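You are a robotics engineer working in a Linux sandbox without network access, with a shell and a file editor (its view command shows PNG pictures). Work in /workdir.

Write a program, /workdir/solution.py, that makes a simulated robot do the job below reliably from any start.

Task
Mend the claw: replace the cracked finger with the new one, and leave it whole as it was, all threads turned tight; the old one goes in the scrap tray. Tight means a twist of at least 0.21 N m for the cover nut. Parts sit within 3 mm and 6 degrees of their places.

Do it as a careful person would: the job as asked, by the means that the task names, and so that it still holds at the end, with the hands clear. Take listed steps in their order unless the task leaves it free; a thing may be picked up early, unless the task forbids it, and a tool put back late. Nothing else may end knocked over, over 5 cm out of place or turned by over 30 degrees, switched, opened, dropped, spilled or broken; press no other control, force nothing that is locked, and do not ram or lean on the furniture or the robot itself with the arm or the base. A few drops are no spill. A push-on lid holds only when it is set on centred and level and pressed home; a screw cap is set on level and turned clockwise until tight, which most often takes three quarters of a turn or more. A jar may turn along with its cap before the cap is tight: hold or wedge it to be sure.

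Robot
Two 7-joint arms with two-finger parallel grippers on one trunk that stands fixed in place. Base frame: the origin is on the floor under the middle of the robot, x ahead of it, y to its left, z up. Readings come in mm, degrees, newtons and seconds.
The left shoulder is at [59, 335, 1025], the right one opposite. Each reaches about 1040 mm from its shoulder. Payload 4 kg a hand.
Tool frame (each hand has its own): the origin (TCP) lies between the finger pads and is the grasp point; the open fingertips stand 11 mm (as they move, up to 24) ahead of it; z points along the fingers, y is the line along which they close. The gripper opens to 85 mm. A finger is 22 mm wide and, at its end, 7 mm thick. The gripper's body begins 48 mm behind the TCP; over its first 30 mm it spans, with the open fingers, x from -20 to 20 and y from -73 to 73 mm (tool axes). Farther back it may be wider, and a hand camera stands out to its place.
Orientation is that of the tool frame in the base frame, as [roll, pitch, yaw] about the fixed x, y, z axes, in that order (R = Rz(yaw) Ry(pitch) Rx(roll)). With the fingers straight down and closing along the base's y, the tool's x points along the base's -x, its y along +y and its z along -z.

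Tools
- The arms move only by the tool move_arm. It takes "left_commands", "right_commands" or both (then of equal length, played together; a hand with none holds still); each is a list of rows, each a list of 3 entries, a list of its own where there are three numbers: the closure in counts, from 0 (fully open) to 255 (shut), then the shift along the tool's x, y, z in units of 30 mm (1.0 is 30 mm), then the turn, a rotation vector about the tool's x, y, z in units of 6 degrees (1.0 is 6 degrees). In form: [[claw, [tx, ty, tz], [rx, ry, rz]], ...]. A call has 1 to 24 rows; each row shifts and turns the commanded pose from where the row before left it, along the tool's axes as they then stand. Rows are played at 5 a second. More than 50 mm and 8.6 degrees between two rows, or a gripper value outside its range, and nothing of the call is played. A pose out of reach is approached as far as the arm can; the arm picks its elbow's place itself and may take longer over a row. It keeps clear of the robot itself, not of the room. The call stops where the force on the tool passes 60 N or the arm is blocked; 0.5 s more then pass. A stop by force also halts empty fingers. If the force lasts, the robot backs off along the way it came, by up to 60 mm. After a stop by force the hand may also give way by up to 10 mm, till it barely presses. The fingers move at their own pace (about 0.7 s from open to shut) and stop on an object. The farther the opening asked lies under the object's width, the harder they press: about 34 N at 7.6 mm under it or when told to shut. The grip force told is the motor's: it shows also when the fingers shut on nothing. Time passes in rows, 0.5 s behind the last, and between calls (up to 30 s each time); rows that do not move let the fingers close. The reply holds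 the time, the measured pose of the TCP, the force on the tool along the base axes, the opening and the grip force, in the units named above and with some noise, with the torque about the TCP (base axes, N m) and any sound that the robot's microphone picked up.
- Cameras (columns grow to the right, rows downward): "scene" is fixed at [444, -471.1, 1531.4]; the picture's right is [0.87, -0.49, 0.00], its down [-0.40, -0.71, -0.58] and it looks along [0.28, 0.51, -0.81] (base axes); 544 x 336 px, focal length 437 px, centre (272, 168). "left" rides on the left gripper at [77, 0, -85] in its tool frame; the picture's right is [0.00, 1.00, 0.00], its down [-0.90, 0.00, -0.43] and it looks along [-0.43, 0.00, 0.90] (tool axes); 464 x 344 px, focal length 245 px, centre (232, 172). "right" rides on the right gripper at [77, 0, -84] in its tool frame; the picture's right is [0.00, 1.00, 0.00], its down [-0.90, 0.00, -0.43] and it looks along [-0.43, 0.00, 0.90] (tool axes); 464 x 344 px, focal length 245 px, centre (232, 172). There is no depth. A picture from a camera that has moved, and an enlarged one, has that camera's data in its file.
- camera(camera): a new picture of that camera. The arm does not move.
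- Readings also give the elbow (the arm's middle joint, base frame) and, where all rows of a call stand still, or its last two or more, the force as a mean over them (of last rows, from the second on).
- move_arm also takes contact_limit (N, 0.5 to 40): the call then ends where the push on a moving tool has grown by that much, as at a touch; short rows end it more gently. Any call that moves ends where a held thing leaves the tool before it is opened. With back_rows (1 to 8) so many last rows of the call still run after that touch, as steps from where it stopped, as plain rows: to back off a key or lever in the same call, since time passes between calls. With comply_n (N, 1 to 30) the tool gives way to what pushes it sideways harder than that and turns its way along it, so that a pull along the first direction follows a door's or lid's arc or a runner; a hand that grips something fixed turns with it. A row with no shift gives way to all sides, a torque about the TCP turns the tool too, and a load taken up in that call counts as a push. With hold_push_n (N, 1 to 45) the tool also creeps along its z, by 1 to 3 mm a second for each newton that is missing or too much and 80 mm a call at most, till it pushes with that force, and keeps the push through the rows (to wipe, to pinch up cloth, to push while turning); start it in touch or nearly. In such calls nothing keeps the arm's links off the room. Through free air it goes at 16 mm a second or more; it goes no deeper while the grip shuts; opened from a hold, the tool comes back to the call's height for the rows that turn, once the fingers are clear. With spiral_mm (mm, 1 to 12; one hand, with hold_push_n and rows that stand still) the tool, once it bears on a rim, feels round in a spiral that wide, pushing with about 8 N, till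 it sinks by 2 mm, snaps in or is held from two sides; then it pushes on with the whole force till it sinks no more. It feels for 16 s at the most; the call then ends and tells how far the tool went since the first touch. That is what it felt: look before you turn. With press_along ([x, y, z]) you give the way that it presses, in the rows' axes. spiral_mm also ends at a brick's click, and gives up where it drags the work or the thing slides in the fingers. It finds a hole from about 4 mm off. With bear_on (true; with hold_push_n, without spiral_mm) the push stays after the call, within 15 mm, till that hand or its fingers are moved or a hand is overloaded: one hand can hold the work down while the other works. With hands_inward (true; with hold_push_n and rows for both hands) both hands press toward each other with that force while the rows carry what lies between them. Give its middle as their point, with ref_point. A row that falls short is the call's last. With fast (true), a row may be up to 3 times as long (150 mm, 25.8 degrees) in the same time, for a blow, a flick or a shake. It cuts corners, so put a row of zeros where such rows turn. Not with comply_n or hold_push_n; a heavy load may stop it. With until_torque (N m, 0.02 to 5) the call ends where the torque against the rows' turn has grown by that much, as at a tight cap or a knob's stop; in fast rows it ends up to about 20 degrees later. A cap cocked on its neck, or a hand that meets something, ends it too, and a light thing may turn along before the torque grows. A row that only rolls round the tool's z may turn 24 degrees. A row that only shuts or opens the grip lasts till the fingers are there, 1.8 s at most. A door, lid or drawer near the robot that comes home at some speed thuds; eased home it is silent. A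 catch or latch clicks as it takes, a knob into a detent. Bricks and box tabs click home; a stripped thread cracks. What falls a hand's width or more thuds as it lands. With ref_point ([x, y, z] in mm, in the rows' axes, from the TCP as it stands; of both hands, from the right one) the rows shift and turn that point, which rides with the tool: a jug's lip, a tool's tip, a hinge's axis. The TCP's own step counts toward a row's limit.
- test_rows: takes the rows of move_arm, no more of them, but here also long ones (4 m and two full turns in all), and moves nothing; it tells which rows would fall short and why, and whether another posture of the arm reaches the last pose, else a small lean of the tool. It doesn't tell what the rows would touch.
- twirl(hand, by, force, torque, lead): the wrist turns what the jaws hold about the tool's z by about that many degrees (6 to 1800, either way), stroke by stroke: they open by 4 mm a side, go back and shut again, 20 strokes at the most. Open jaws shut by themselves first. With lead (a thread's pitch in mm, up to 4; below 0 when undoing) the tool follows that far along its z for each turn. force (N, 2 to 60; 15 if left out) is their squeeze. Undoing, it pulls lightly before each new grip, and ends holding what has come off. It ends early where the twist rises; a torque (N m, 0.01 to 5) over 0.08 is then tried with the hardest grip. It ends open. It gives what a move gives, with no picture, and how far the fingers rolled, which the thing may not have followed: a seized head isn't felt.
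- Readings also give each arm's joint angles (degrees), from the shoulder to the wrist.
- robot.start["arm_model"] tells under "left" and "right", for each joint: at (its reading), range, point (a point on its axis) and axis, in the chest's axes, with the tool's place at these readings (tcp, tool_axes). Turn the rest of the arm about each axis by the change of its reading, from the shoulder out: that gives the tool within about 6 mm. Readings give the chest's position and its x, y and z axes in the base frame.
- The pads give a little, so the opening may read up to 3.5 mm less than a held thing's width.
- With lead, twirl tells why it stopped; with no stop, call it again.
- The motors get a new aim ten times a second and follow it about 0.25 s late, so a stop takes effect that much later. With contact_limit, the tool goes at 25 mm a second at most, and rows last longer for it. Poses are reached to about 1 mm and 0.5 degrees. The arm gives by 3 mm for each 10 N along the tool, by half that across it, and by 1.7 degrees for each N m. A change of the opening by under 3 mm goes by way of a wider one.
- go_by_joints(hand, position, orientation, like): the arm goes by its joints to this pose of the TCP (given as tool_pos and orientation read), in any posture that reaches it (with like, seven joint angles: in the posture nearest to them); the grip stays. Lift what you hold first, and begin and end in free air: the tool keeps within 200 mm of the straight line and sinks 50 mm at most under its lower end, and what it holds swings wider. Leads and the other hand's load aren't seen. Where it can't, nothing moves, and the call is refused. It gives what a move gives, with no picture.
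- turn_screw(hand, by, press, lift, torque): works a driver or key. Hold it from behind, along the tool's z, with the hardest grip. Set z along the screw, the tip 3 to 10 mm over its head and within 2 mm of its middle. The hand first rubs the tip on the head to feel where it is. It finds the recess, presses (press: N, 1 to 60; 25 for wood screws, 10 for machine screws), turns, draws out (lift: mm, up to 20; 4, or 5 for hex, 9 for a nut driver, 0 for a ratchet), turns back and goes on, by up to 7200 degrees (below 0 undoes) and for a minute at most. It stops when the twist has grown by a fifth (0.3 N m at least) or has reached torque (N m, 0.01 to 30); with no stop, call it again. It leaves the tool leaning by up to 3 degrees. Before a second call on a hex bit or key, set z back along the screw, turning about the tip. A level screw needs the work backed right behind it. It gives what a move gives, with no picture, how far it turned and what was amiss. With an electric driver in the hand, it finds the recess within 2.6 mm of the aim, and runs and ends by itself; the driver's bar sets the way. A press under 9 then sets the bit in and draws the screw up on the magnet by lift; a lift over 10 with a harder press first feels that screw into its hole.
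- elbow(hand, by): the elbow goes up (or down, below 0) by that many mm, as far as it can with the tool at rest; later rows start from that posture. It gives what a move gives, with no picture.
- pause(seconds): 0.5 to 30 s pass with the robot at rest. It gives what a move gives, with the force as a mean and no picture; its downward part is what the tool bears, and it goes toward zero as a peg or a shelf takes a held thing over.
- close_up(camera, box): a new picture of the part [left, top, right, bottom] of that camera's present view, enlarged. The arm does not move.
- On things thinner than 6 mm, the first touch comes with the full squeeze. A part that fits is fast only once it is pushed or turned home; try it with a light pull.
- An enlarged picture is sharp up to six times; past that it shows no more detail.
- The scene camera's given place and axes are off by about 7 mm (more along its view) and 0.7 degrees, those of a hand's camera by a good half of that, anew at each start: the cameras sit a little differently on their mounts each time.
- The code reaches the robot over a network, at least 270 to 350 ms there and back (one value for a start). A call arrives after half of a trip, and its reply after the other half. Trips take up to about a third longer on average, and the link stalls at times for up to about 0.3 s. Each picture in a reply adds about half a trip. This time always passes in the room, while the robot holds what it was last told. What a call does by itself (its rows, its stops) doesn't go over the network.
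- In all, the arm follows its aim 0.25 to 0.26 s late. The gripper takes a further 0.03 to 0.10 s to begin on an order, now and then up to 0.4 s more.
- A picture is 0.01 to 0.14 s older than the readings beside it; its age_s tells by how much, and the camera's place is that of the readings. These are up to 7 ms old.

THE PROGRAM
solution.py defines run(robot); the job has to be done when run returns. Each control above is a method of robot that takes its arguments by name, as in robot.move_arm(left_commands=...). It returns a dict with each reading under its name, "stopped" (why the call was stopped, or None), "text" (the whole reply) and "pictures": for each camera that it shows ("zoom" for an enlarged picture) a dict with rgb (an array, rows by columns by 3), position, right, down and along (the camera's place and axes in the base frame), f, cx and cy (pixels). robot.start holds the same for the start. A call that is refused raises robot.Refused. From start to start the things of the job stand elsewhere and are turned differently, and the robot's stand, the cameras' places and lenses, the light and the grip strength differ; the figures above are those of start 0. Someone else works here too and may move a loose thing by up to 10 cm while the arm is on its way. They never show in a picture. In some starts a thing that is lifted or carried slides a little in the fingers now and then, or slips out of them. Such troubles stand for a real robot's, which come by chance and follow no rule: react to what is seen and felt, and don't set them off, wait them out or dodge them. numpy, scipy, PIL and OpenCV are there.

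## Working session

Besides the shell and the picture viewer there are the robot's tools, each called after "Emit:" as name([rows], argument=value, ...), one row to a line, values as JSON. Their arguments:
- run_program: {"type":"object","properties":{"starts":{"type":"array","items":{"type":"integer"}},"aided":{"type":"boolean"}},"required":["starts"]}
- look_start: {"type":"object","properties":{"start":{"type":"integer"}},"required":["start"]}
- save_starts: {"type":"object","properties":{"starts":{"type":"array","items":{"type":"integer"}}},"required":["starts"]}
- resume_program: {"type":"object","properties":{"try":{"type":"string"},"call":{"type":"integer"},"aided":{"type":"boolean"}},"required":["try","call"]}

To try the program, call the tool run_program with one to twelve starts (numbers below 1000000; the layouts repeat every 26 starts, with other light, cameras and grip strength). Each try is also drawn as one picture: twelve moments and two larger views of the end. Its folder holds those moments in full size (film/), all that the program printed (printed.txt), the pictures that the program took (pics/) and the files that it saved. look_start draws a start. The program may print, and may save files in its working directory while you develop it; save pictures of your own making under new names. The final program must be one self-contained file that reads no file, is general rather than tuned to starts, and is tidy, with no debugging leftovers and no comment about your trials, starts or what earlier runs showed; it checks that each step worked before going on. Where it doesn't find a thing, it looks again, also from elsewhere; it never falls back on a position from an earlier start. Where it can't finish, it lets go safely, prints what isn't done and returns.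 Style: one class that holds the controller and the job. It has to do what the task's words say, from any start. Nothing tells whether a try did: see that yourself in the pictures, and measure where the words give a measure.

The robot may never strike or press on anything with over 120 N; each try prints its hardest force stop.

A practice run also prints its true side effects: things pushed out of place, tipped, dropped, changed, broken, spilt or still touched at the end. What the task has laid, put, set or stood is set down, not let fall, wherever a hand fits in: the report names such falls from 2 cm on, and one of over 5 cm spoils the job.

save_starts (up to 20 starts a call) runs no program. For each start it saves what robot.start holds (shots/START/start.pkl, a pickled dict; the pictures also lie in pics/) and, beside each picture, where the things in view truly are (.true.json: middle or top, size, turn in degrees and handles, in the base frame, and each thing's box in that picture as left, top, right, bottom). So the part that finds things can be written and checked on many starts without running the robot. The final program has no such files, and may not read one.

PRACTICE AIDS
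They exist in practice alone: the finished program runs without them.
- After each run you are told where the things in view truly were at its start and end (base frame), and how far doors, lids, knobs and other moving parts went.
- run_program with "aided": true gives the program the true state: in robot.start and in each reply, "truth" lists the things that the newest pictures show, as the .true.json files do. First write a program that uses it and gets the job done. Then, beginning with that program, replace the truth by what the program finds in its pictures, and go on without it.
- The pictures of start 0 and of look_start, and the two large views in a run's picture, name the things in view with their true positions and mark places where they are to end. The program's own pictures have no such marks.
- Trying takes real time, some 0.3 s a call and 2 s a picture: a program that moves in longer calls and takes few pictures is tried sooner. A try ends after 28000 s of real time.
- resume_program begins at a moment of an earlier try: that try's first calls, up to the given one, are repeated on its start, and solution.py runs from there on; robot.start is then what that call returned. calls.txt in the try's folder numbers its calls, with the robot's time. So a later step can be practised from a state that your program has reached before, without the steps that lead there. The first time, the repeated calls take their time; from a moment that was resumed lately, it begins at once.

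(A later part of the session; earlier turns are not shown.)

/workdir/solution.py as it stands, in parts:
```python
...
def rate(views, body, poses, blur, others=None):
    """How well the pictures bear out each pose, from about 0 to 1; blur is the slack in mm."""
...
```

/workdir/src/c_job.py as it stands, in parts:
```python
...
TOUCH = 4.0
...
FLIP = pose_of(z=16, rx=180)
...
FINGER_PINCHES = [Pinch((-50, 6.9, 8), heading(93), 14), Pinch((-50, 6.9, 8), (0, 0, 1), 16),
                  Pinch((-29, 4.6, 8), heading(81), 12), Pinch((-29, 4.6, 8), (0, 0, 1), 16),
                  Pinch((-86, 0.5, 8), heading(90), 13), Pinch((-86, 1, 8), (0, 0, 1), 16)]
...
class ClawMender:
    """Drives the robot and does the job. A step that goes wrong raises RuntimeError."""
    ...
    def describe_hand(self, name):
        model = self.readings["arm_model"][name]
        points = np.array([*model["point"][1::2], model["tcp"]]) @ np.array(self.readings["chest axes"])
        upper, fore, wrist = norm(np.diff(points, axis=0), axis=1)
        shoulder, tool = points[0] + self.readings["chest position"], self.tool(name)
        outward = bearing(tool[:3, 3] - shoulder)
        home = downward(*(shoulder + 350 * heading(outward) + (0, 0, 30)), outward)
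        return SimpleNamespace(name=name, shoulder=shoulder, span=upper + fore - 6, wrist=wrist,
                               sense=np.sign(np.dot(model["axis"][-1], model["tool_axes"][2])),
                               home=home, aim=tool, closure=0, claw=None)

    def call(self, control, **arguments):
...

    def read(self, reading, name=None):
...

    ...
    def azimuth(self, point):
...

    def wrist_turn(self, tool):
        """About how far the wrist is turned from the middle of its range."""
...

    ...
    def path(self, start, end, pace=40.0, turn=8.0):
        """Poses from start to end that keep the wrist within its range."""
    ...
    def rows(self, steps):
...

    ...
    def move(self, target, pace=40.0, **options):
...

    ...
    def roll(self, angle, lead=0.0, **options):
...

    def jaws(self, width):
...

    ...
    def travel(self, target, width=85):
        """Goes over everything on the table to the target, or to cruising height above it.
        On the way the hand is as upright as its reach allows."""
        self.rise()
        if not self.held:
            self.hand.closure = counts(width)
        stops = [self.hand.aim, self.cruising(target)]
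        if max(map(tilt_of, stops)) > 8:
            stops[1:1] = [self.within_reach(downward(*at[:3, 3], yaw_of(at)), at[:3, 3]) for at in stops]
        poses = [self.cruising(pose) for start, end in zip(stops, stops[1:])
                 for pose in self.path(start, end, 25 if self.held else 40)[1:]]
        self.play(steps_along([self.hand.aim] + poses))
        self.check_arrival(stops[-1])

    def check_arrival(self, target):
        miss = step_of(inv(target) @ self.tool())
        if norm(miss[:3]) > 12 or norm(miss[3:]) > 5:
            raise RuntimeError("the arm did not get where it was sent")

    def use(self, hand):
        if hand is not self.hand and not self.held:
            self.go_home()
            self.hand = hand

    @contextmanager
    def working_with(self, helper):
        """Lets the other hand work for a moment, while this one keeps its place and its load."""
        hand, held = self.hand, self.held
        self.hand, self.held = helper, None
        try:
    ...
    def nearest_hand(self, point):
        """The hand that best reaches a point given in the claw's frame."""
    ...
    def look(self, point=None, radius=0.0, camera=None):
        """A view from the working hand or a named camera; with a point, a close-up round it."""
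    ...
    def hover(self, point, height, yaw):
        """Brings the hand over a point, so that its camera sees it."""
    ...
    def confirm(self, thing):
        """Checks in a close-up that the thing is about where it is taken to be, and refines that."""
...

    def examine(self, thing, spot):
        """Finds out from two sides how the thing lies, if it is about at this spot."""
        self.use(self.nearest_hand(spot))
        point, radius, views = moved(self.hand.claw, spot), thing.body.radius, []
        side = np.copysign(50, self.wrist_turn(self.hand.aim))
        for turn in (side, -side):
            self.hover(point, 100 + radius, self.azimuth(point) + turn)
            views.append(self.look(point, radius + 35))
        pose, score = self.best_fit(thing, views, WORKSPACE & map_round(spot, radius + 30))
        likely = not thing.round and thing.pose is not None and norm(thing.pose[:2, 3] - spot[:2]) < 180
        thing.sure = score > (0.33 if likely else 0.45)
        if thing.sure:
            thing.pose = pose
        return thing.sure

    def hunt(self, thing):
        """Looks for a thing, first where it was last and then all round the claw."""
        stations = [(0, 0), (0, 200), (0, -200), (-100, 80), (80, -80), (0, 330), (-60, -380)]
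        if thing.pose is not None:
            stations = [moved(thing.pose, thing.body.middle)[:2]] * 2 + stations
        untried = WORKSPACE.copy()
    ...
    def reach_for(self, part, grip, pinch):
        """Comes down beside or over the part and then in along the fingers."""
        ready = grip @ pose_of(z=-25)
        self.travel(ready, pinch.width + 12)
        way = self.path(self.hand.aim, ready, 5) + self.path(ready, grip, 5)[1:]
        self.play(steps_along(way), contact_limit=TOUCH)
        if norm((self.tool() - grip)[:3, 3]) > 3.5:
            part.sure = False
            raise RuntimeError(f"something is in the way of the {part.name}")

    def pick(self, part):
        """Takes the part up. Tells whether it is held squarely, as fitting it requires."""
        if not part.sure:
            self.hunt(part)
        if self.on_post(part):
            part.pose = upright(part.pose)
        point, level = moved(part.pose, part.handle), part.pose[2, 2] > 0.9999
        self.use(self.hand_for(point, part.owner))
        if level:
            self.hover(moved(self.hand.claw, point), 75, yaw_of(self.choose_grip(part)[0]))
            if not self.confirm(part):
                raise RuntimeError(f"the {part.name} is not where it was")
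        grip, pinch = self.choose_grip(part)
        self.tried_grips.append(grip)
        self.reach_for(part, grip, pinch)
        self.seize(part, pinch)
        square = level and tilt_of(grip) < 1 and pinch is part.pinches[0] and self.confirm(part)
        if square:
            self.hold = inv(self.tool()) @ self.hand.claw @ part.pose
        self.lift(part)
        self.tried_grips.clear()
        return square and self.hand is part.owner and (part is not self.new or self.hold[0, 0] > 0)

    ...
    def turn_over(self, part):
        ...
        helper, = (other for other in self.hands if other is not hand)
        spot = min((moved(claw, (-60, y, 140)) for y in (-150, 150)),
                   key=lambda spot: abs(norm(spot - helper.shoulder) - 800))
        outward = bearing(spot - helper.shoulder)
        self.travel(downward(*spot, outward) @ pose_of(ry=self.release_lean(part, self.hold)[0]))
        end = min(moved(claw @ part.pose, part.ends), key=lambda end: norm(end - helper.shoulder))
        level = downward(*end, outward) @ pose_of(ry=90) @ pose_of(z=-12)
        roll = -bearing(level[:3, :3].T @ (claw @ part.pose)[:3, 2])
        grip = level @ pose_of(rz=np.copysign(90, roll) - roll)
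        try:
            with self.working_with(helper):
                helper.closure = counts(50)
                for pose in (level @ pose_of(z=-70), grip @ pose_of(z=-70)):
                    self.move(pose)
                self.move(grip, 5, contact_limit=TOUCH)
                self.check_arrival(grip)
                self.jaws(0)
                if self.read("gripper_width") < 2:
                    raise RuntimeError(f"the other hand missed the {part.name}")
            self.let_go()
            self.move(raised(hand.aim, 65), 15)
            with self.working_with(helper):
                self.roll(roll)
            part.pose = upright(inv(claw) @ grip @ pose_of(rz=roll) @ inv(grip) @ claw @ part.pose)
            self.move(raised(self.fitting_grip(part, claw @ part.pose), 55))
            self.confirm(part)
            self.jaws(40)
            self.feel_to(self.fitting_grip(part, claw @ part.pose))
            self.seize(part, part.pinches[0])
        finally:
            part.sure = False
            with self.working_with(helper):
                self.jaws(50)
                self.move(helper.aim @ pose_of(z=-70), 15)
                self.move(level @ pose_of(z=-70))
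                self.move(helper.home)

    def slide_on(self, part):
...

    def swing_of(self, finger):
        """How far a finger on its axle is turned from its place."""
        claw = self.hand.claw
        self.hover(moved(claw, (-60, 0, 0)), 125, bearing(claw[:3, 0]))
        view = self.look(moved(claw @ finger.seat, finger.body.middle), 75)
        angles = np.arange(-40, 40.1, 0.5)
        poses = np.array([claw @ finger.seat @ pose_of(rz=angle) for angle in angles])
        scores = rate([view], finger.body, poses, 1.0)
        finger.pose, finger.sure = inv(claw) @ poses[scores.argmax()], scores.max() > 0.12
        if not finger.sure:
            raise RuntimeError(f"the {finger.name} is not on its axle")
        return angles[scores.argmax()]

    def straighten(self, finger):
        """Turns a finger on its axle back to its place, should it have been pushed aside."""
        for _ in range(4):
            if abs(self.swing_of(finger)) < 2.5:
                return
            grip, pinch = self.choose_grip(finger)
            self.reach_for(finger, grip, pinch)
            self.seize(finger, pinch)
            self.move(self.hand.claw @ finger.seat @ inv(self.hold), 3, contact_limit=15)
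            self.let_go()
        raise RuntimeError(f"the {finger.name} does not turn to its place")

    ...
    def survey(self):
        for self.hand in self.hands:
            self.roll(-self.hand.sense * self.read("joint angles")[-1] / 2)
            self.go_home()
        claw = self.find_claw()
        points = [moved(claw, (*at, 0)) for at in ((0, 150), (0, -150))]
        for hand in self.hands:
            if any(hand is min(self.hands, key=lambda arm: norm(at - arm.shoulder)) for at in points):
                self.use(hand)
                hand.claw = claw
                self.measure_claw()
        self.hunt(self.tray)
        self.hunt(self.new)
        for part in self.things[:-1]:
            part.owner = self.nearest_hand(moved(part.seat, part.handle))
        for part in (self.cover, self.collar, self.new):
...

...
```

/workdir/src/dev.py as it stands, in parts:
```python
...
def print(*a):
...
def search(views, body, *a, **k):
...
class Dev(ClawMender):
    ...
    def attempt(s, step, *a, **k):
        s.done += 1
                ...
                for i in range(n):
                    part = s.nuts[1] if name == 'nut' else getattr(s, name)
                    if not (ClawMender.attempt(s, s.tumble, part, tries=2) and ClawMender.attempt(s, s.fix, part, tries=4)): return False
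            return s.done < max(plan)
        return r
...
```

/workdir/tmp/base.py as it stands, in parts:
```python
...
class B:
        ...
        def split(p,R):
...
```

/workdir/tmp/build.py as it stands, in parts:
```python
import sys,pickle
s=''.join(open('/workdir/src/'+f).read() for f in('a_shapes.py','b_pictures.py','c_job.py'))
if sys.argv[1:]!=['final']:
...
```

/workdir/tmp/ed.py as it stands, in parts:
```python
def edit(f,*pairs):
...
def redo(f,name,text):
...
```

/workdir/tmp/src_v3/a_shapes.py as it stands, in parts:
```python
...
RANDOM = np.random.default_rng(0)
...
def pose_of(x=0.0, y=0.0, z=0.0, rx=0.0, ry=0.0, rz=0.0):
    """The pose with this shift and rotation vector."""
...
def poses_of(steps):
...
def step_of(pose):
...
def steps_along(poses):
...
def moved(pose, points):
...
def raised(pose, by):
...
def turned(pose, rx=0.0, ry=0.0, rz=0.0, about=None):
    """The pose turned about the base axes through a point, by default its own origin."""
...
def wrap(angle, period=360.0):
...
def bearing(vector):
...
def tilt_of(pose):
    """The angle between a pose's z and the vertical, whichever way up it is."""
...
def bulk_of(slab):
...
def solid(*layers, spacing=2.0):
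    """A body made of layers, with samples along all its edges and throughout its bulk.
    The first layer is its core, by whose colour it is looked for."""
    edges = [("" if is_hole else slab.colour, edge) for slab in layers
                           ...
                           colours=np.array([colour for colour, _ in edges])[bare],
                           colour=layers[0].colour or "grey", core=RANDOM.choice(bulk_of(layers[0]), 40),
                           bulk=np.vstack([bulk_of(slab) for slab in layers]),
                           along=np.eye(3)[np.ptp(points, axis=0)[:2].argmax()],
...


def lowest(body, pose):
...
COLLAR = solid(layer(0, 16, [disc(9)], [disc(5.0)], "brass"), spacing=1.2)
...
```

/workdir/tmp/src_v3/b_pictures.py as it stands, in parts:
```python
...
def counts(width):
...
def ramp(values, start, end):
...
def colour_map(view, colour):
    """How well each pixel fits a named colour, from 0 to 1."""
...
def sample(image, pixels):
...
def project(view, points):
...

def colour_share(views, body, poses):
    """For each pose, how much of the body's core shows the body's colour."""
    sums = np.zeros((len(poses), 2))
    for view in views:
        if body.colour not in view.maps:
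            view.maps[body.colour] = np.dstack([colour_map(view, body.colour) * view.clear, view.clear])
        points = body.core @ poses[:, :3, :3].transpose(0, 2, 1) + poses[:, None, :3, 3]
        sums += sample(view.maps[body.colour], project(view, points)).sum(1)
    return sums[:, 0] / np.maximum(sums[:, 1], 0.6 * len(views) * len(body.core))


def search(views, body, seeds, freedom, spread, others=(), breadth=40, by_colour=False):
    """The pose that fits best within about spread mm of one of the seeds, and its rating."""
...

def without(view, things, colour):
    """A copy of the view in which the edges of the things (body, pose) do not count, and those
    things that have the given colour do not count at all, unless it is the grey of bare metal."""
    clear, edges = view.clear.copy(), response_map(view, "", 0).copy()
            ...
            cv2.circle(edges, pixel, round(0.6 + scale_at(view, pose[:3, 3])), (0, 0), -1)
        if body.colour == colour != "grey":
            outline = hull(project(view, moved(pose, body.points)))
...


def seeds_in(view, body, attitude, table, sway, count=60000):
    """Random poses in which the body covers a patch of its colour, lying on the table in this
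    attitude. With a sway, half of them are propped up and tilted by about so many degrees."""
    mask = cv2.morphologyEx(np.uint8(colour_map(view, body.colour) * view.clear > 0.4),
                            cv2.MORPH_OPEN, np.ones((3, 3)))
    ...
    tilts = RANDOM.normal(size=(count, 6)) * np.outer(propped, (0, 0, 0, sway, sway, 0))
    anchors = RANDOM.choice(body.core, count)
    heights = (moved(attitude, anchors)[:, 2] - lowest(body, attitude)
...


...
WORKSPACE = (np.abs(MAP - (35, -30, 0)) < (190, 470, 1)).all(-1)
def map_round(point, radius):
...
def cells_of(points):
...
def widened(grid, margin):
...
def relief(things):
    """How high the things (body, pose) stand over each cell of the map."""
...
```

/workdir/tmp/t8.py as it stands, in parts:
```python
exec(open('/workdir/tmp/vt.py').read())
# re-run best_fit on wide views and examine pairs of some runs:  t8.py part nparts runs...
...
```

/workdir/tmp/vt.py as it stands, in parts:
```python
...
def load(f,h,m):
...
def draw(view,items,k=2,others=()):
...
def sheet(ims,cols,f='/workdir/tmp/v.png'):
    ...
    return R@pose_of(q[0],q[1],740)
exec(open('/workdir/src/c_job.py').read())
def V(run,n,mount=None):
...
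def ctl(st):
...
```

```bash
cd /workdir; python - <<'E'
import sys; sys.path.insert(0,'/workdir/tmp')
from ed import *
redo('c_job.py','play','''    def follow_aim(self, steps, reply):
        """Keeps track of the pose that the working hand is commanded to, which no reading gives."""
        way, tool = [self.hand.aim], self.tool()
        for step in steps:
            way += list(way[-1] @ poses_of(np.outer(np.arange(1, 11) / 10, step)))
        aim = min(way, key=lambda pose: norm((pose - tool)[:3, 3])) if reply["stopped"] else way[-1]
        error = step_of(inv(aim) @ tool)
        if norm(error) > 8 or "measured one" in reply["text"] or "out of reach" in reply["text"]:
            self.hand.aim = tool
        else:
            self.hand.aim = aim @ pose_of(*0.3 * np.clip(error, -2.5, 2.5))

    def play(self, steps, **options):
        """Moves the working hand by these steps. Tells whether it was stopped on the way."""
        hand, part, stopped = self.hand, self.held, None
        for batch in np.array_split(np.array(steps, float), np.ceil(len(steps) / 24)):
            if not stopped:
                reply = self.call("move_arm", **self.rows(batch), **options)
                self.follow_aim(batch, reply)
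                stopped = reply["stopped"]
        if "hold_push_n" in options:
            hand.aim = self.tool()
        if part:
            part.pose = inv(hand.claw) @ self.tool() @ self.hold
            if "left the tool" in (stopped or "") or self.read("gripper_width") < self.pinch.width - 7:
                self.held, part.sure = None, False
                raise RuntimeError(f"the {part.name} slipped out of the fingers")
        if stopped and (not options or "blocked" in stopped or "passed its limit" in stopped):
            raise RuntimeError(f"a move was {stopped}")
        return bool(stopped)
''')
edit('c_job.py','''        self.play(steps_along(way), contact_limit=TOUCH)
        if norm((self.tool() - grip)[:3, 3]) > 3.5:
''','''        touched = self.play(steps_along(way), contact_limit=TOUCH)
        if norm((self.tool() - grip)[:3, 3]) > (3.5 if touched else 6):
''',
'''        self.play(steps_along([self.hand.aim] + poses))
        self.check_arrival(stops[-1])

    def check_arrival(self, target):
        miss = step_of(inv(target) @ self.tool())
        if norm(miss[:3]) > 12 or norm(miss[3:]) > 5:
            raise RuntimeError("the arm did not get where it was sent")
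''','''        self.play(steps_along([self.hand.aim] + poses))
        if not self.is_at(stops[-1]):
            self.move(raised(self.hand.aim, 60), 25)
            self.unwind_to(self.hand.home)
            raise RuntimeError("the arm did not get where it was sent")

    def is_at(self, target):
        miss = step_of(inv(target) @ self.tool())
        return norm(miss[:3]) < 12 and norm(miss[3:]) < 5

    def unwind_to(self, target):
        """Goes to the target by the joints, ending with the elbow up and no joint twisted."""
        hand = self.hand
        posture = [hand.senses[0] * self.azimuth(target[:3, 3]), 20, 0, 90, 0, 70 - tilt_of(target), 0]
        self.call("go_by_joints", hand=hand.name, position=target[:3, 3].tolist(), like=posture,
                  orientation=Rotation.from_matrix(target[:3, :3]).as_euler("xyz", degrees=True).tolist())
        hand.aim = self.tool()
''',
'''                               sense=np.sign(np.dot(model["axis"][-1], model["tool_axes"][2])),
                               home=home, aim=tool, closure=0, claw=None)''',
'''                               senses=senses.tolist(), home=home, aim=tool, closure=0, claw=None)''',
'''        return SimpleNamespace(name=name, shoulder=shoulder,''','''        senses = np.sign([model["axis"][0][2], np.dot(model["axis"][-1], model["tool_axes"][2])])
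        return SimpleNamespace(name=name, shoulder=shoulder,''',
'self.roll(-self.hand.sense * ','self.roll(-self.hand.senses[-1] * ',
'''                helper.closure = counts(50)
                for pose in (level @ pose_of(z=-70), grip @ pose_of(z=-70)):
                    self.move(pose)
                self.move(grip, 5, contact_limit=TOUCH)
                self.check_arrival(grip)
                self.jaws(0)
                if self.read("gripper_width") < 2:
''','''                helper.closure = counts(50)
                self.unwind_to(level @ pose_of(40, 0, -70))
                self.move(grip @ pose_of(z=-70))
                self.move(grip, 5, contact_limit=TOUCH)
                self.jaws(0)
                if not self.is_at(grip) or self.read("gripper_width") < 2:
''',
'''                self.move(level @ pose_of(z=-70))
                self.move(helper.home)
''','''                self.move(level @ pose_of(40, 0, -70))
                self.unwind_to(helper.home)
''')
E
python - <<'E'
import pickle,numpy as np
s=pickle.load(open('/workdir/shots/0/start.pkl','rb'))
for h in('left','right'): print(np.round(s['arm_model'][h]['axis'][0],2))
E
cat tmp/t8.py tmp/t8.sh
```

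```text
[ 0.  0. -1.]
[0. 0. 1.]
exec(open('/workdir/tmp/vt.py').read())
# re-run best_fit on wide views and examine pairs of some runs:  t8.py part nparts runs...
import re
cases=[]
TRUE = {'nut': 'cover nut', 'cover': 'claw cover', 'collar': 'brass collar', 'tray': 'scrap tray'}
for run in sys.argv[3:]:
  for f in sorted(glob.glob(f'runs/{run}/log.txt')):
    r=f.split('/')[1]; looks=[]; wide=None; miss=0
    for l in open(f):
        m=re.search(r'look v(\d+)',l)
        if m: looks.append(int(m[1])); wide=looks[-1] if 'wide' in l else wide
        if l.strip().startswith('examine'):
            miss=miss+1 if 'finger' in l and looks[-1]>30 else 0
            if miss>int(os.environ.get('MISS',6)) or os.environ.get('ONLY','') not in l: continue
            if wide: cases.append((r,[wide],l)); wide=None
            cases.append((r,looks[-2:],l))
for r,ns,l in cases[int(sys.argv[1])::int(sys.argv[2])]:
    vs=[V(r,n) for n in ns]; s=ctl(vs[-1].d['state']); t=min([t for t in s.things if t.name in l],key=lambda t:t.sure); c=vs[0].claw
    w=map_round(moved(inv(c),vs[0].tool[:3,3]),260)&WORKSPACE if len(ns)==1 else map_round(moved(inv(c),vs[0].d['point']),t.body.radius+30)
    t0=time.time(); q,sc=s.best_fit(t,vs,w); out=''
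    T=[x for x in vs[-1].truth if x['name']==TRUE.get(t.name,t.name) and w[cells_of(moved(inv(c),x['centre']))] and not any(b is t.body and norm(moved(p,b.middle)-x['centre'])<6 for b,p in s.others(t,c))]
    if q is not None:
        m=moved(c@q,t.body.middle); out='%s y%.0f t%.0f'%(np.round(moved(q,t.body.middle)),bearing(q[:3,0]),np.degrees(np.arccos(np.clip(q[2,2],-1,1))))
        if T: x=min(T,key=lambda x:norm(x['centre']-m)); e=norm(x['centre']-m); out+=' | err %.1f y%.0f t%.0f'%(e,wrap(x['yaw']+90-bearing(c[:3,0])),x['tilt'])+(' <<<' if e>(3 if len(ns)>1 else 25) else '')
    elif T: out='MISSED <<<'
    print(r[2:],ns,t.name,'%.2f'%sc,out,'%.0fs'%(time.time()-t0),flush=True)
export OMP_NUM_THREADS=1 OPENBLAS_NUM_THREADS=1; (timeout 560 python tmp/t8.py 0 2 "$@" > tmp/o1 2>&1 & timeout 560 python tmp/t8.py 1 2 "$@" >tmp/o2 2>&1; wait); sort -V tmp/o1 tmp/o2 | sed 's/_start/_/; s/  */ /g' > tmp/o3
grep -v "| err" tmp/o3 | grep -v " 0\.[012][0-9] "; grep "<<<" tmp/o3; echo "good pairs:"; grep "| err" tmp/o3 | grep -v "<<<" | grep "[0-9], " | sed -E 's/.*\] ([a-z ]+) (0\.[0-9]+).*/\1 \2/' | sort | awk '{v=$NF; $NF=""; a[$0]=a[$0]" "v} END{for(k in a) print k a[k]}';  echo "good wides:"; grep "| err" tmp/o3 | grep -v "<<<" | grep -v "[0-9], " | sed -E 's/.*\] ([a-z ]+) (0\.[0-9]+).*/\1 \2/' | sort | awk '{v=$NF; $NF=""; a[$0]=a[$0]" "v} END{for(k in a) print k a[k]}'; wc -l < tmp/o3
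```

```bash
cd /workdir && python - <<'E'
import sys; sys.path.insert(0,'/workdir/tmp')
from ed import *
s=open('src/c_job.py').read().replace("level @ pose_of(40, 0, -70)","aside"); open('src/c_job.py','w').write(s)
edit('c_job.py','''        grip = level @ pose_of(rz=np.copysign(90, roll) - roll)
''','''        grip, aside = level @ pose_of(rz=np.copysign(90, roll) - roll), level @ pose_of(40, 0, -70, ry=-5)
''')
redo('c_job.py','best_fit','''    def guesses(self, thing, view, wanted):
        """Batches of poses that the thing may have where wanted marks the map: flat on the table,
        on its post, or tumbled but borne by something. Each comes with its leeway in tilt."""
        body, claw = thing.body, self.hand.claw
        support = widened(relief(self.others(thing)), body.radius / 2 + 5)
        batches = [(seeds_in(view, body, np.eye(4), claw[2, 3], 0), 0)]
        batches += [(seeds_in(view, body, attitude, claw[2, 3], 15), 15) for attitude in thing.attitudes]
        if thing is not self.tray:
            swings = range(-30, 31, 2) if thing.pinches is FINGER_PINCHES else [0]
            batches.append((np.array([claw @ thing.seat @ pose_of(z=z, rz=swing) for swing in swings
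                                      for z in np.arange(0, thing.entry - 2, 1.5)]), 0))
        for seeds, sway in batches:
            spots = (inv(claw) @ seeds @ np.r_[body.middle, 1])[:, :3]
            seeds = seeds[wanted[cells_of(spots)] & (spots[:, 2] < support[cells_of(spots)] + 25)]
            if len(seeds):
                yield seeds[:30000], sway

    def best_fit(self, thing, views, wanted):
        """The thing's likeliest pose in the views, for choice a level one, and its rating."""
        body, claw = thing.body, self.hand.claw
        others, spin = self.others(thing, claw), 0 if thing.round else 15
        views = [without(view, others, body.colour) for view in views]
        best = None, 0.0
        for seeds, sway in self.guesses(thing, views[0], wanted):
            shares = colour_share(views, body, seeds)
            pose, score = search(views, body, seeds[shares >= 0.6 * shares.max()][:5000],
                                 (15, 15, sway, sway, sway, spin), 2 + body.radius / 25, others, 70, True)
            score *= ramp(lowest(body, inv(claw) @ pose), -30, -3) if sway else 1.12
            if score > best[1]:
                best = inv(claw) @ (pose @ FLIP if body is COLLAR and pose[2, 2] < 0 else pose), score
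        return best
''')
E
cat > tmp/t11.py <<'E'
exec(open('/workdir/tmp/vt.py').read())
TRUE = {'nut': 'cover nut', 'cover': 'claw cover', 'collar': 'brass collar', 'tray': 'scrap tray'}
ims=[]
for a in sys.argv[1:]:
    r,ns,name=a.split(':'); ns=[int(n) for n in ns.split(',')]
    vs=[V(r,n) for n in ns]; s=ctl(vs[-1].d['state']); t=s.nuts[int(name[3:])] if name.startswith('nut') else getattr(s,name); c=vs[0].claw
    w=map_round(moved(inv(c),vs[0].tool[:3,3]),260)&WORKSPACE if len(ns)==1 else map_round(moved(inv(c),vs[0].d['point']),t.body.radius+30)
    t0=time.time(); q,sc=s.best_fit(t,vs,w)
    print(a,'%.2f'%sc,np.round(moved(q,t.body.middle)),'y%.0f t%.0f'%(bearing(q[:3,0]),np.degrees(np.arccos(np.clip(q[2,2],-1,1)))),[(np.round(moved(inv(c),x['centre'])),round(wrap(x['yaw']+90-bearing(c[:3,0]))),x['tilt']) for x in vs[-1].truth or [] if x['name']==TRUE.get(t.name,t.name)],'%.0fs'%(time.time()-t0))
    ims+=[draw(v,[(t.body,c@q)],1) for v in vs]
sheet(ims,4 if len(ims)>6 else 2 if len(ims)<5 else 3)
E
python tmp/t11.py 017_start2:29,30:old 016_start7:36,37:new 016_start7:60,61:new 016_start3:46,47:cover
```

```text
017_start2:29,30:old 0.54 [-41.  17.  32.] y0 t0 [(array([-42.,  17.,  32.]), 0, 0)] 10s
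016_start7:36,37:new 0.45 [-45. -42.  36.] y-99 t85 [(array([-44., -42.,  34.]), -179, 93)] 9s
016_start7:60,61:new 0.46 [-98.   5.  27.] y5 t89 [(array([-98.,   5.,  26.]), -86, 90)] 8s
016_start3:46,47:cover 0.29 [  6. -16.  32.] y88 t99 [(array([21., 18., 63.]), 34, 35)] 10s
```

View /workdir/tmp/v.png

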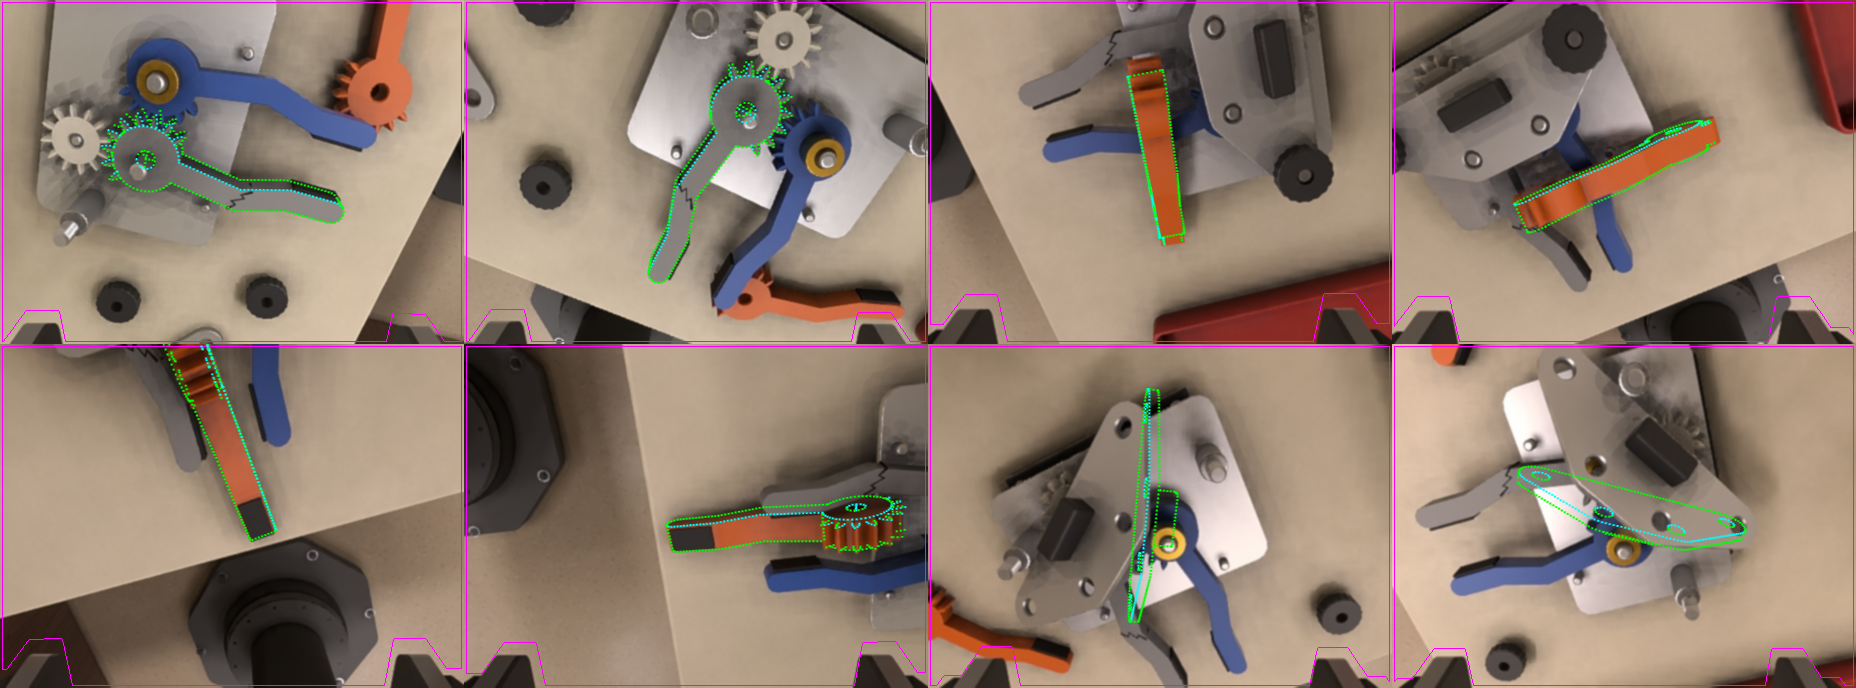

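```bash
cd /workdir && python - <<'E'
import sys; sys.path.insert(0,'/workdir/tmp')
from ed import *
edit('a_shapes.py','''    The first layer is its core, by whose colour it is looked for."""''','''    The first layer of each colour is a core, by which it is looked for."""''',
'''                           colour=layers[0].colour or "grey", core=RANDOM.choice(bulk_of(layers[0]), 40),
''','''                           cores={slab.colour or "grey": RANDOM.choice(bulk_of(slab), 40)
                                  for slab in layers[::-1]},
''')
redo('b_pictures.py','colour_share','''def colour_share(views, body, poses):
    """For each pose, how much of the body's best matching core shows that core's colour."""
    shares = []
    for colour, core in body.cores.items():
        points = core @ poses[:, :3, :3].transpose(0, 2, 1) + poses[:, None, :3, 3]
        for view in views:
            if colour not in view.maps:
                view.maps[colour] = np.dstack([colour_map(view, colour) * view.clear, view.clear])
        sums = sum(sample(view.maps[colour], project(view, points)).sum(1) for view in views)
        shares.append(sums[:, 0] / np.maximum(sums[:, 1], 0.6 * len(views) * len(core)))
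    return np.max(shares, 0)
''')
edit('b_pictures.py','''def without(view, things, colour):
    """A copy of the view in which the edges of the things (body, pose) do not count, and those
    things that have the given colour do not count at all, unless it is the grey of bare metal."""''',
'''def without(view, things, colours):
    """A copy of the view in which the edges of the things (body, pose) do not count, and those
    things that have one of the colours do not count at all, unless it is the grey of bare metal."""''',
'if body.colour == colour != "grey":','if body.layers[0].colour in colours:',
'def seeds_in(view, body, attitude, table, sway, count=60000):','def seeds_in(view, body, colour, attitude, table, sway, count=60000):',
'covers a patch of its colour, lying on the table in this','covers a patch of this colour, lying on the table in this',
'np.uint8(colour_map(view, body.colour) * view.clear > 0.4)','np.uint8(colour_map(view, colour) * view.clear > 0.4)',
'RANDOM.choice(body.core, count)','RANDOM.choice(body.cores[colour], count)')
edit('c_job.py','''        batches = [(seeds_in(view, body, np.eye(4), claw[2, 3], 0), 0)]
        batches += [(seeds_in(view, body, attitude, claw[2, 3], 15), 15) for attitude in thing.attitudes]
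''','''        batches = [(seeds_in(view, body, colour, attitude, claw[2, 3], sway), sway) for colour in body.cores
                   for attitude, sway in [(np.eye(4), 0), *product(thing.attitudes, [18])]]
''')
redo('c_job.py','best_fit','''    def best_fit(self, thing, views, wanted):
        """The thing's likeliest pose in the views, for choice a level one, and its rating."""
        def fit(seeds, sway):
            shares = colour_share(views, body, seeds)
            freedom = (15, 15, sway, sway, sway, 0 if thing.round else 15)
            pose, score = search(views, body, seeds[shares >= 0.6 * shares.max()][:5000],
                                 freedom, 2 + body.radius / 25, others, 70, True)
            return score * (ramp(lowest(body, inv(claw) @ pose), -30, -3) if sway else 1.12), sway, pose

        body, claw = thing.body, self.hand.claw
        others = self.others(thing, claw)
        views = [without(view, others, body.cores) for view in views]
        fits = [fit(*batch) for batch in self.guesses(thing, views[0], wanted)]
        score, sway, pose = max(fits, key=lambda found: found[0], default=(0, 0, claw))
        if sway and len(views) > 1:
            score, _, pose = max((score, sway, pose), fit(pose @ look_alikes(body), sway), key=lambda found: found[0])
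        return inv(claw) @ (pose @ FLIP if body is COLLAR and pose[2, 2] < 0 else pose), score
''')
edit('b_pictures.py','''def seeds_in(''','''def look_alikes(body):
    """Changes of pose that leave the body's outline much the same: shifts along it and half turns."""
    halves = [turned(np.eye(4), *turn, about=body.middle) for turn in [(0, 0, 0), *180 * np.eye(3)]]
    shifts = np.linspace(-0.6, 0.6, 41) * body.radius
    return np.array([pose_of(*shift * body.along) @ half for half in halves for shift in shifts])


def seeds_in(''')
E
for i in 1; do python tmp/t11.py 016_start7:36,37:new 016_start7:60,61:new 016_start3:46,47:cover 016_start3:45:cover 016_start7:36,37:new 016_start7:60,61:new 016_start3:46,47:cover 016_start3:45:cover 016_start7:36,37:new 016_start7:60,61:new 016_start3:46,47:cover; done
```

```text
016_start7:36,37:new 0.49 [-45. -46.  42.] y-99 t96 [(array([-44., -42.,  34.]), -179, 93)] 9s
016_start7:60,61:new 0.45 [-97.   5.  28.] y4 t89 [(array([-98.,   5.,  26.]), -86, 90)] 8s
016_start3:46,47:cover 0.56 [22. 18. 63.] y34 t34 [(array([21., 18., 63.]), 34, 35)] 18s
016_start3:45:cover 0.52 [22. 18. 63.] y34 t36 [(array([21., 18., 63.]), 34, 35)] 11s
016_start7:36,37:new 0.52 [-45. -46.  43.] y-99 t96 [(array([-44., -42.,  34.]), -179, 93)] 11s
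016_start7:60,61:new 0.46 [-98.   5.  27.] y5 t89 [(array([-98.,   5.,  26.]), -86, 90)] 10s
016_start3:46,47:cover 0.56 [22. 18. 63.] y34 t34 [(array([21., 18., 63.]), 34, 35)] 21s
016_start3:45:cover 0.52 [22. 18. 63.] y34 t36 [(array([21., 18., 63.]), 34, 35)] 10s
016_start7:36,37:new 0.51 [-45. -42.  33.] y81 t93 [(array([-44., -42.,  34.]), -179, 93)] 9s
016_start7:60,61:new 0.43 [-73.   7.  33.] y4 t92 [(array([-98.,   5.,  26.]), -86, 90)] 8s
016_start3:46,47:cover 0.56 [22. 18. 63.] y34 t34 [(array([21., 18., 63.]), 34, 35)] 22s
```

```bash
cd /workdir && python - <<'E'
import sys; sys.path.insert(0,'/workdir/tmp')
from ed import *
redo('c_job.py','examine','''    def examine(self, thing, spot):
        """Finds out how the thing lies, if it is about at this spot: from two sides, and from
        a third if it has tumbled."""
        self.use(self.nearest_hand(spot))
        radius, side, views = thing.body.radius, np.copysign(1, self.wrist_turn(self.hand.aim)), []
        for turns in ((50, -50), (-150,)):
            point = moved(self.hand.claw, spot)
            for turn in turns:
                self.hover(point, 100 + radius, self.azimuth(point) + side * turn)
                views.insert(0, self.look(point, radius + 35))
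            pose, score = self.best_fit(thing, views, WORKSPACE & map_round(spot, radius + 30))
            spot = moved(pose, thing.body.middle)
            if score < 0.25 or tilt_of(pose) < 8:
                break
        likely = not thing.round and thing.pose is not None and norm(thing.pose[:2, 3] - spot[:2]) < 180
        thing.sure = score > (0.33 if likely else 0.45)
        if thing.sure:
            thing.pose = pose
        return thing.sure
''')
redo('c_job.py','swing_of','''    def swing_of(self, finger):
        """How far a finger on its axle is turned from its place, as it is seen now or was last."""
        claw = self.hand.claw
        self.hover(moved(claw, (-60, 0, 0)), 125, bearing(claw[:3, 0]))
        view = self.look(moved(claw @ finger.seat, finger.body.middle), 75)
        poses = np.array([finger.seat @ pose_of(rz=angle) for angle in np.arange(-40, 40.1, 0.5)])
        scores = rate([view], finger.body, claw @ poses, 1.0)
        finger.sure = scores.max() > 0.12
        if finger.sure:
            finger.pose = poses[scores.argmax()]
        return bearing(finger.pose[:3, 0])
''')
edit('c_job.py','''            if abs(self.swing_of(finger)) < 2.5:
                return
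''','''            swing = self.swing_of(finger)
            if not finger.sure:
                raise RuntimeError(f"the {finger.name} is not on its axle")
            if abs(swing) < 2.5:
                return
''',
'''            if not self.confirm(part):
                raise RuntimeError(f"the {part.name} is not where it was")
''','''            if not self.confirm(part):
                raise RuntimeError(f"the {part.name} is not where it was")
        elif norm(point[:2]) < 150:
            for finger in filter(self.on_post, (self.blue, self.new)):
                self.swing_of(finger)
''')
E
python tmp/build.py "tumble={5:{2:[('nut0',5)],5:[('collar',6),('cover',3),('old',4)]},22:{1:[('new',5)],3:[('nut',6)]},7:{1:[('new',5)],3:[('nut',3)],4:[('cover',5)]},19:{5:[('collar',5),('old',5)]}}" seed=3; sed -i "s/part = s.nuts\[1\] if name == 'nut' else getattr(s, name)/part = s.nuts[name == 'nut'] if name.startswith('nut') else getattr(s, name)/" src/dev.py solution.py; grep -n "startswith('nut')" solution.py
```

```text
1633:                    part = s.nuts[name == 'nut'] if name.startswith('nut') else getattr(s, name)
```

```bash
cd /workdir && python - <<'E'
import sys; sys.path.insert(0,'/workdir/tmp')
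from ed import *
edit('dev.py',"""                    if not (ClawMender.attempt(s, s.tumble, part, tries=2) and ClawMender.attempt(s, s.fix, part, tries=4)): return False
""","""                    if not (ClawMender.attempt(s, s.tumble, part, tries=2) and ClawMender.attempt(s, s.fix, part, tries=4)): print('  GAVE UP'); break
                ClawMender.attempt(s, s.make_safe, tries=2)
""")
E
python tmp/build.py "tumble={5:{2:[('nut0',5)],5:[('collar',5),('cover',3),('old',3)]},22:{1:[('new',5)],3:[('nut',6)]},7:{1:[('new',5)],3:[('nut',3)],4:[('cover',5)]},19:{5:[('collar',5),('old',5)]}}" seed=3 err=3.5
```

```text
(no output)
```

Emit:
run_program(starts=[5,22,7,19], aided=true)

```text
start 5: the program ran to its end; ended at 3421 s after 864 calls; force stops 0; side effects: gr nut0 on the floor; picture: runs/021_start5/film.png
truly, at the start (base frame, mm): blue finger middle [551.0, 329.0, 772.0], turned -45.0 degrees; new finger middle [351.0, 629.0, 748.0], turned 28.0 degrees; claw cover middle [579.0, 381.0, 807.0], turned -45.0 degrees; cover nut middle [549.0, 430.0, 809.0], turned -45.0 degrees; cover nut middle [628.0, 351.0, 809.0], turned -45.0 degrees; cracked finger middle [528.0, 355.0, 772.0], turned -45.0 degrees; scrap top [748.0, 239.0, 744.0], turned -45.0 degrees; leaflet middle [689.0, 625.0, 873.0], turned -44.0 degrees
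truly, at the end (base frame, mm): pinion middle [580.0, 411.0, 772.0], turned -37.0 degrees; blue finger middle [549.0, 332.0, 772.0], turned -50.0 degrees; new finger middle [351.0, 629.0, 748.0], turned 28.0 degrees; brass collar middle [567.0, 260.0, 749.0], turned -53.0 degrees; brass collar middle [584.0, 358.0, 788.0], turned -39.0 degrees; claw cover middle [428.0, 423.0, 750.0], turned -101.0 degrees; cover nut middle [-15.0, 525.0, 8.0], turned -78.0 degrees; cover nut middle [576.0, 239.0, 748.0], turned -72.0 degrees; cracked finger middle [729.0, 242.0, 752.0], turned -47.0 degrees; scrap top [749.0, 240.0, 744.0], turned -45.0 degrees; leaflet middle [689.0, 625.0, 873.0], turned -44.0 degrees; door lever middle [-24.0, 573.0, 1021.0], turned to -0.0 degrees (shut 0.0, open 40.0)
truly, parts that move: door lever turns from 0 (shut) to 40 (open) degrees: -0 at the start, -0 to -0 on the way, -0 at the end

start 22: the program ran to its end; ended at 1656 s after 522 calls; force stops 0; side effects: none; picture: runs/021_start22/film.png
truly, at the start (base frame, mm): blue finger middle [399.0, -551.0, 772.0], turned -135.0 degrees; new finger middle [614.0, -467.0, 748.0], turned -20.0 degrees; brass collar middle [428.0, -584.0, 788.0], turned -135.0 degrees; claw cover middle [452.0, -579.0, 807.0], turned -135.0 degrees; cover nut middle [501.0, -549.0, 809.0], turned -135.0 degrees; cover nut middle [421.0, -628.0, 809.0], turned -135.0 degrees; cracked finger middle [425.0, -528.0, 772.0], turned -135.0 degrees; scrap top [386.0, -692.0, 744.0], turned 44.0 degrees; door lever middle [644.0, 24.0, 1021.0], turned to -0.0 degrees (shut 0.0, open 40.0); door middle [440.0, 228.0, 999.0], turned to 0.0 degrees (shut 0.0, open 100.0); scrap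 tray middle [386.0, -692.0, 752.0], turned 44.0 degrees
truly, at the end (base frame, mm): pinion middle [482.0, -581.0, 772.0], turned -123.0 degrees; blue finger middle [400.0, -551.0, 772.0], turned -136.0 degrees; new finger middle [466.0, -434.0, 748.0], turned -79.0 degrees; brass collar middle [428.0, -584.0, 788.0], turned -136.0 degrees; claw cover middle [452.0, -579.0, 807.0], turned -135.0 degrees; cover nut middle [535.0, -349.0, 748.0], turned -115.0 degrees; cover nut middle [374.0, -674.0, 752.0], turned -159.0 degrees; cracked finger middle [424.0, -529.0, 772.0], turned -132.0 degrees; scrap top [386.0, -692.0, 744.0], turned 44.0 degrees; door middle [440.0, 228.0, 999.0], turned to -0.0 degrees (shut 0.0, open 100.0); scrap tray middle [386.0, -692.0, 752.0], turned 44.0 degrees; door lever middle [644.0, 24.0, 1021.0], turned to -0.0 degrees (shut 0.0, open 40.0)
truly, parts that move: door lever turns from 0 (shut) to 40 (open) degrees: -0 at the start, -0 to -0 on the way, -0 at the end; door turns from 0 (shut) to 100 (open) degrees: 0 at the start, 0 to 0 on the way, -0 at the end

start 7: the program ran to its end; ended at 1859 s after 654 calls; force stops 0; side effects: none; picture: runs/021_start7/film.png
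truly, at the start (base frame, mm): pinion middle [701.0, -20.0, 772.0], turned -75.0 degrees; blue finger middle [622.0, -58.0, 772.0], turned -90.0 degrees; new finger middle [677.0, 114.0, 748.0], turned 26.0 degrees; brass collar middle [666.0, -20.0, 788.0], turned -90.0 degrees; brass collar middle [666.0, -60.0, 788.0], turned -90.0 degrees; claw cover middle [679.0, -40.0, 807.0], turned -90.0 degrees; cover nut middle [692.0, 16.0, 809.0], turned -90.0 degrees; cover nut middle [692.0, -96.0, 809.0], turned -90.0 degrees; cracked finger middle [624.0, -23.0, 772.0], turned -90.0 degrees; scrap top [698.0, -260.0, 744.0], turned -90.0 degrees; door lever middle [389.0, 522.0, 1021.0], turned to -0.0 degrees (shut 0.0, open 40.0); scrap tray middle [698.0, -260.0, 752.0], turned -90.0 degrees; purple t-shirt middle [662.0, -504.0, 764.0], its own corners (two of the hem, then the upper outer ends) [[594.0, -515.0, 741.0], [619.0, -512.0, 742.0], [695.0, -549.0, 741.0], [587.0, -395.0, 741.0]], the middle of its top edge [708.0, -454.0, 742.0], 20% lying open
truly, at the end (base frame, mm): pinion middle [701.0, -20.0, 772.0], turned -68.0 degrees; blue finger middle [622.0, -60.0, 772.0], turned -88.0 degrees; new finger middle [606.0, 242.0, 748.0], turned -80.0 degrees; brass collar middle [666.0, -21.0, 788.0], turned -93.0 degrees; brass collar middle [666.0, -60.0, 788.0], turned -90.0 degrees; claw cover middle [566.0, 164.0, 750.0], turned -109.0 degrees; cover nut middle [571.0, 83.0, 748.0], turned -54.0 degrees; cover nut middle [565.0, -137.0, 748.0], turned 21.0 degrees; cracked finger middle [624.0, -21.0, 772.0], turned -93.0 degrees; scrap top [698.0, -260.0, 744.0], turned -90.0 degrees; door lever middle [389.0, 522.0, 1021.0], turned to -0.0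 degrees (shut 0.0, open 40.0); scrap tray middle [698.0, -260.0, 752.0], turned -90.0 degrees; door middle [100.0, 522.0, 999.0], turned to 0.0 degrees (shut 0.0, open 100.0)
truly, parts that move: door lever turns from 0 (shut) to 40 (open) degrees: -0 at the start, -0 to -0 on the way, -0 at the end; door turns from 0 (shut) to 100 (open) degrees: 0 at the start, 0 to 0 on the way, 0 at the end

start 19: the program ran to its end; ended at 1208 s after 507 calls; force stops 2, the hardest at 76 N; side effects: none; picture: runs/021_start19/film.png
truly, at the start (base frame, mm): pinion middle [581.0, 411.0, 772.0], turned -30.0 degrees; blue finger middle [551.0, 329.0, 772.0], turned -45.0 degrees; new finger middle [485.0, 505.0, 748.0], turned 175.0 degrees; claw cover middle [579.0, 381.0, 807.0], turned -45.0 degrees; cover nut middle [549.0, 430.0, 809.0], turned -45.0 degrees; cover nut middle [628.0, 351.0, 809.0], turned -45.0 degrees; cracked finger middle [528.0, 355.0, 772.0], turned -45.0 degrees; scrap top [634.0, 259.0, 744.0], turned 126.0 degrees; leaflet middle [789.0, 642.0, 873.0], turned -53.0 degrees
truly, at the end (base frame, mm): pinion middle [581.0, 411.0, 772.0], turned -27.0 degrees; blue finger middle [553.0, 327.0, 772.0], turned -42.0 degrees; new finger middle [485.0, 505.0, 748.0], turned 175.0 degrees; brass collar middle [707.0, 284.0, 753.0], turned -142.0 degrees; brass collar middle [584.0, 357.0, 788.0], turned -41.0 degrees; claw cover middle [321.0, 492.0, 750.0], turned -56.0 degrees; cover nut middle [408.0, 506.0, 748.0], turned -18.0 degrees; cover nut middle [421.0, 407.0, 748.0], turned -93.0 degrees; cracked finger middle [507.0, 303.0, 766.0], turned -102.0 degrees; scrap top [634.0, 259.0, 744.0], turned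 126.0 degrees; door lever middle [-24.0, 573.0, 1021.0], turned to -0.0 degrees (shut 0.0, open 40.0)
truly, parts that move: door lever turns from 0 (shut) to 40 (open) degrees: -0 at the start, -0 to -0 on the way, -0 at the end
```

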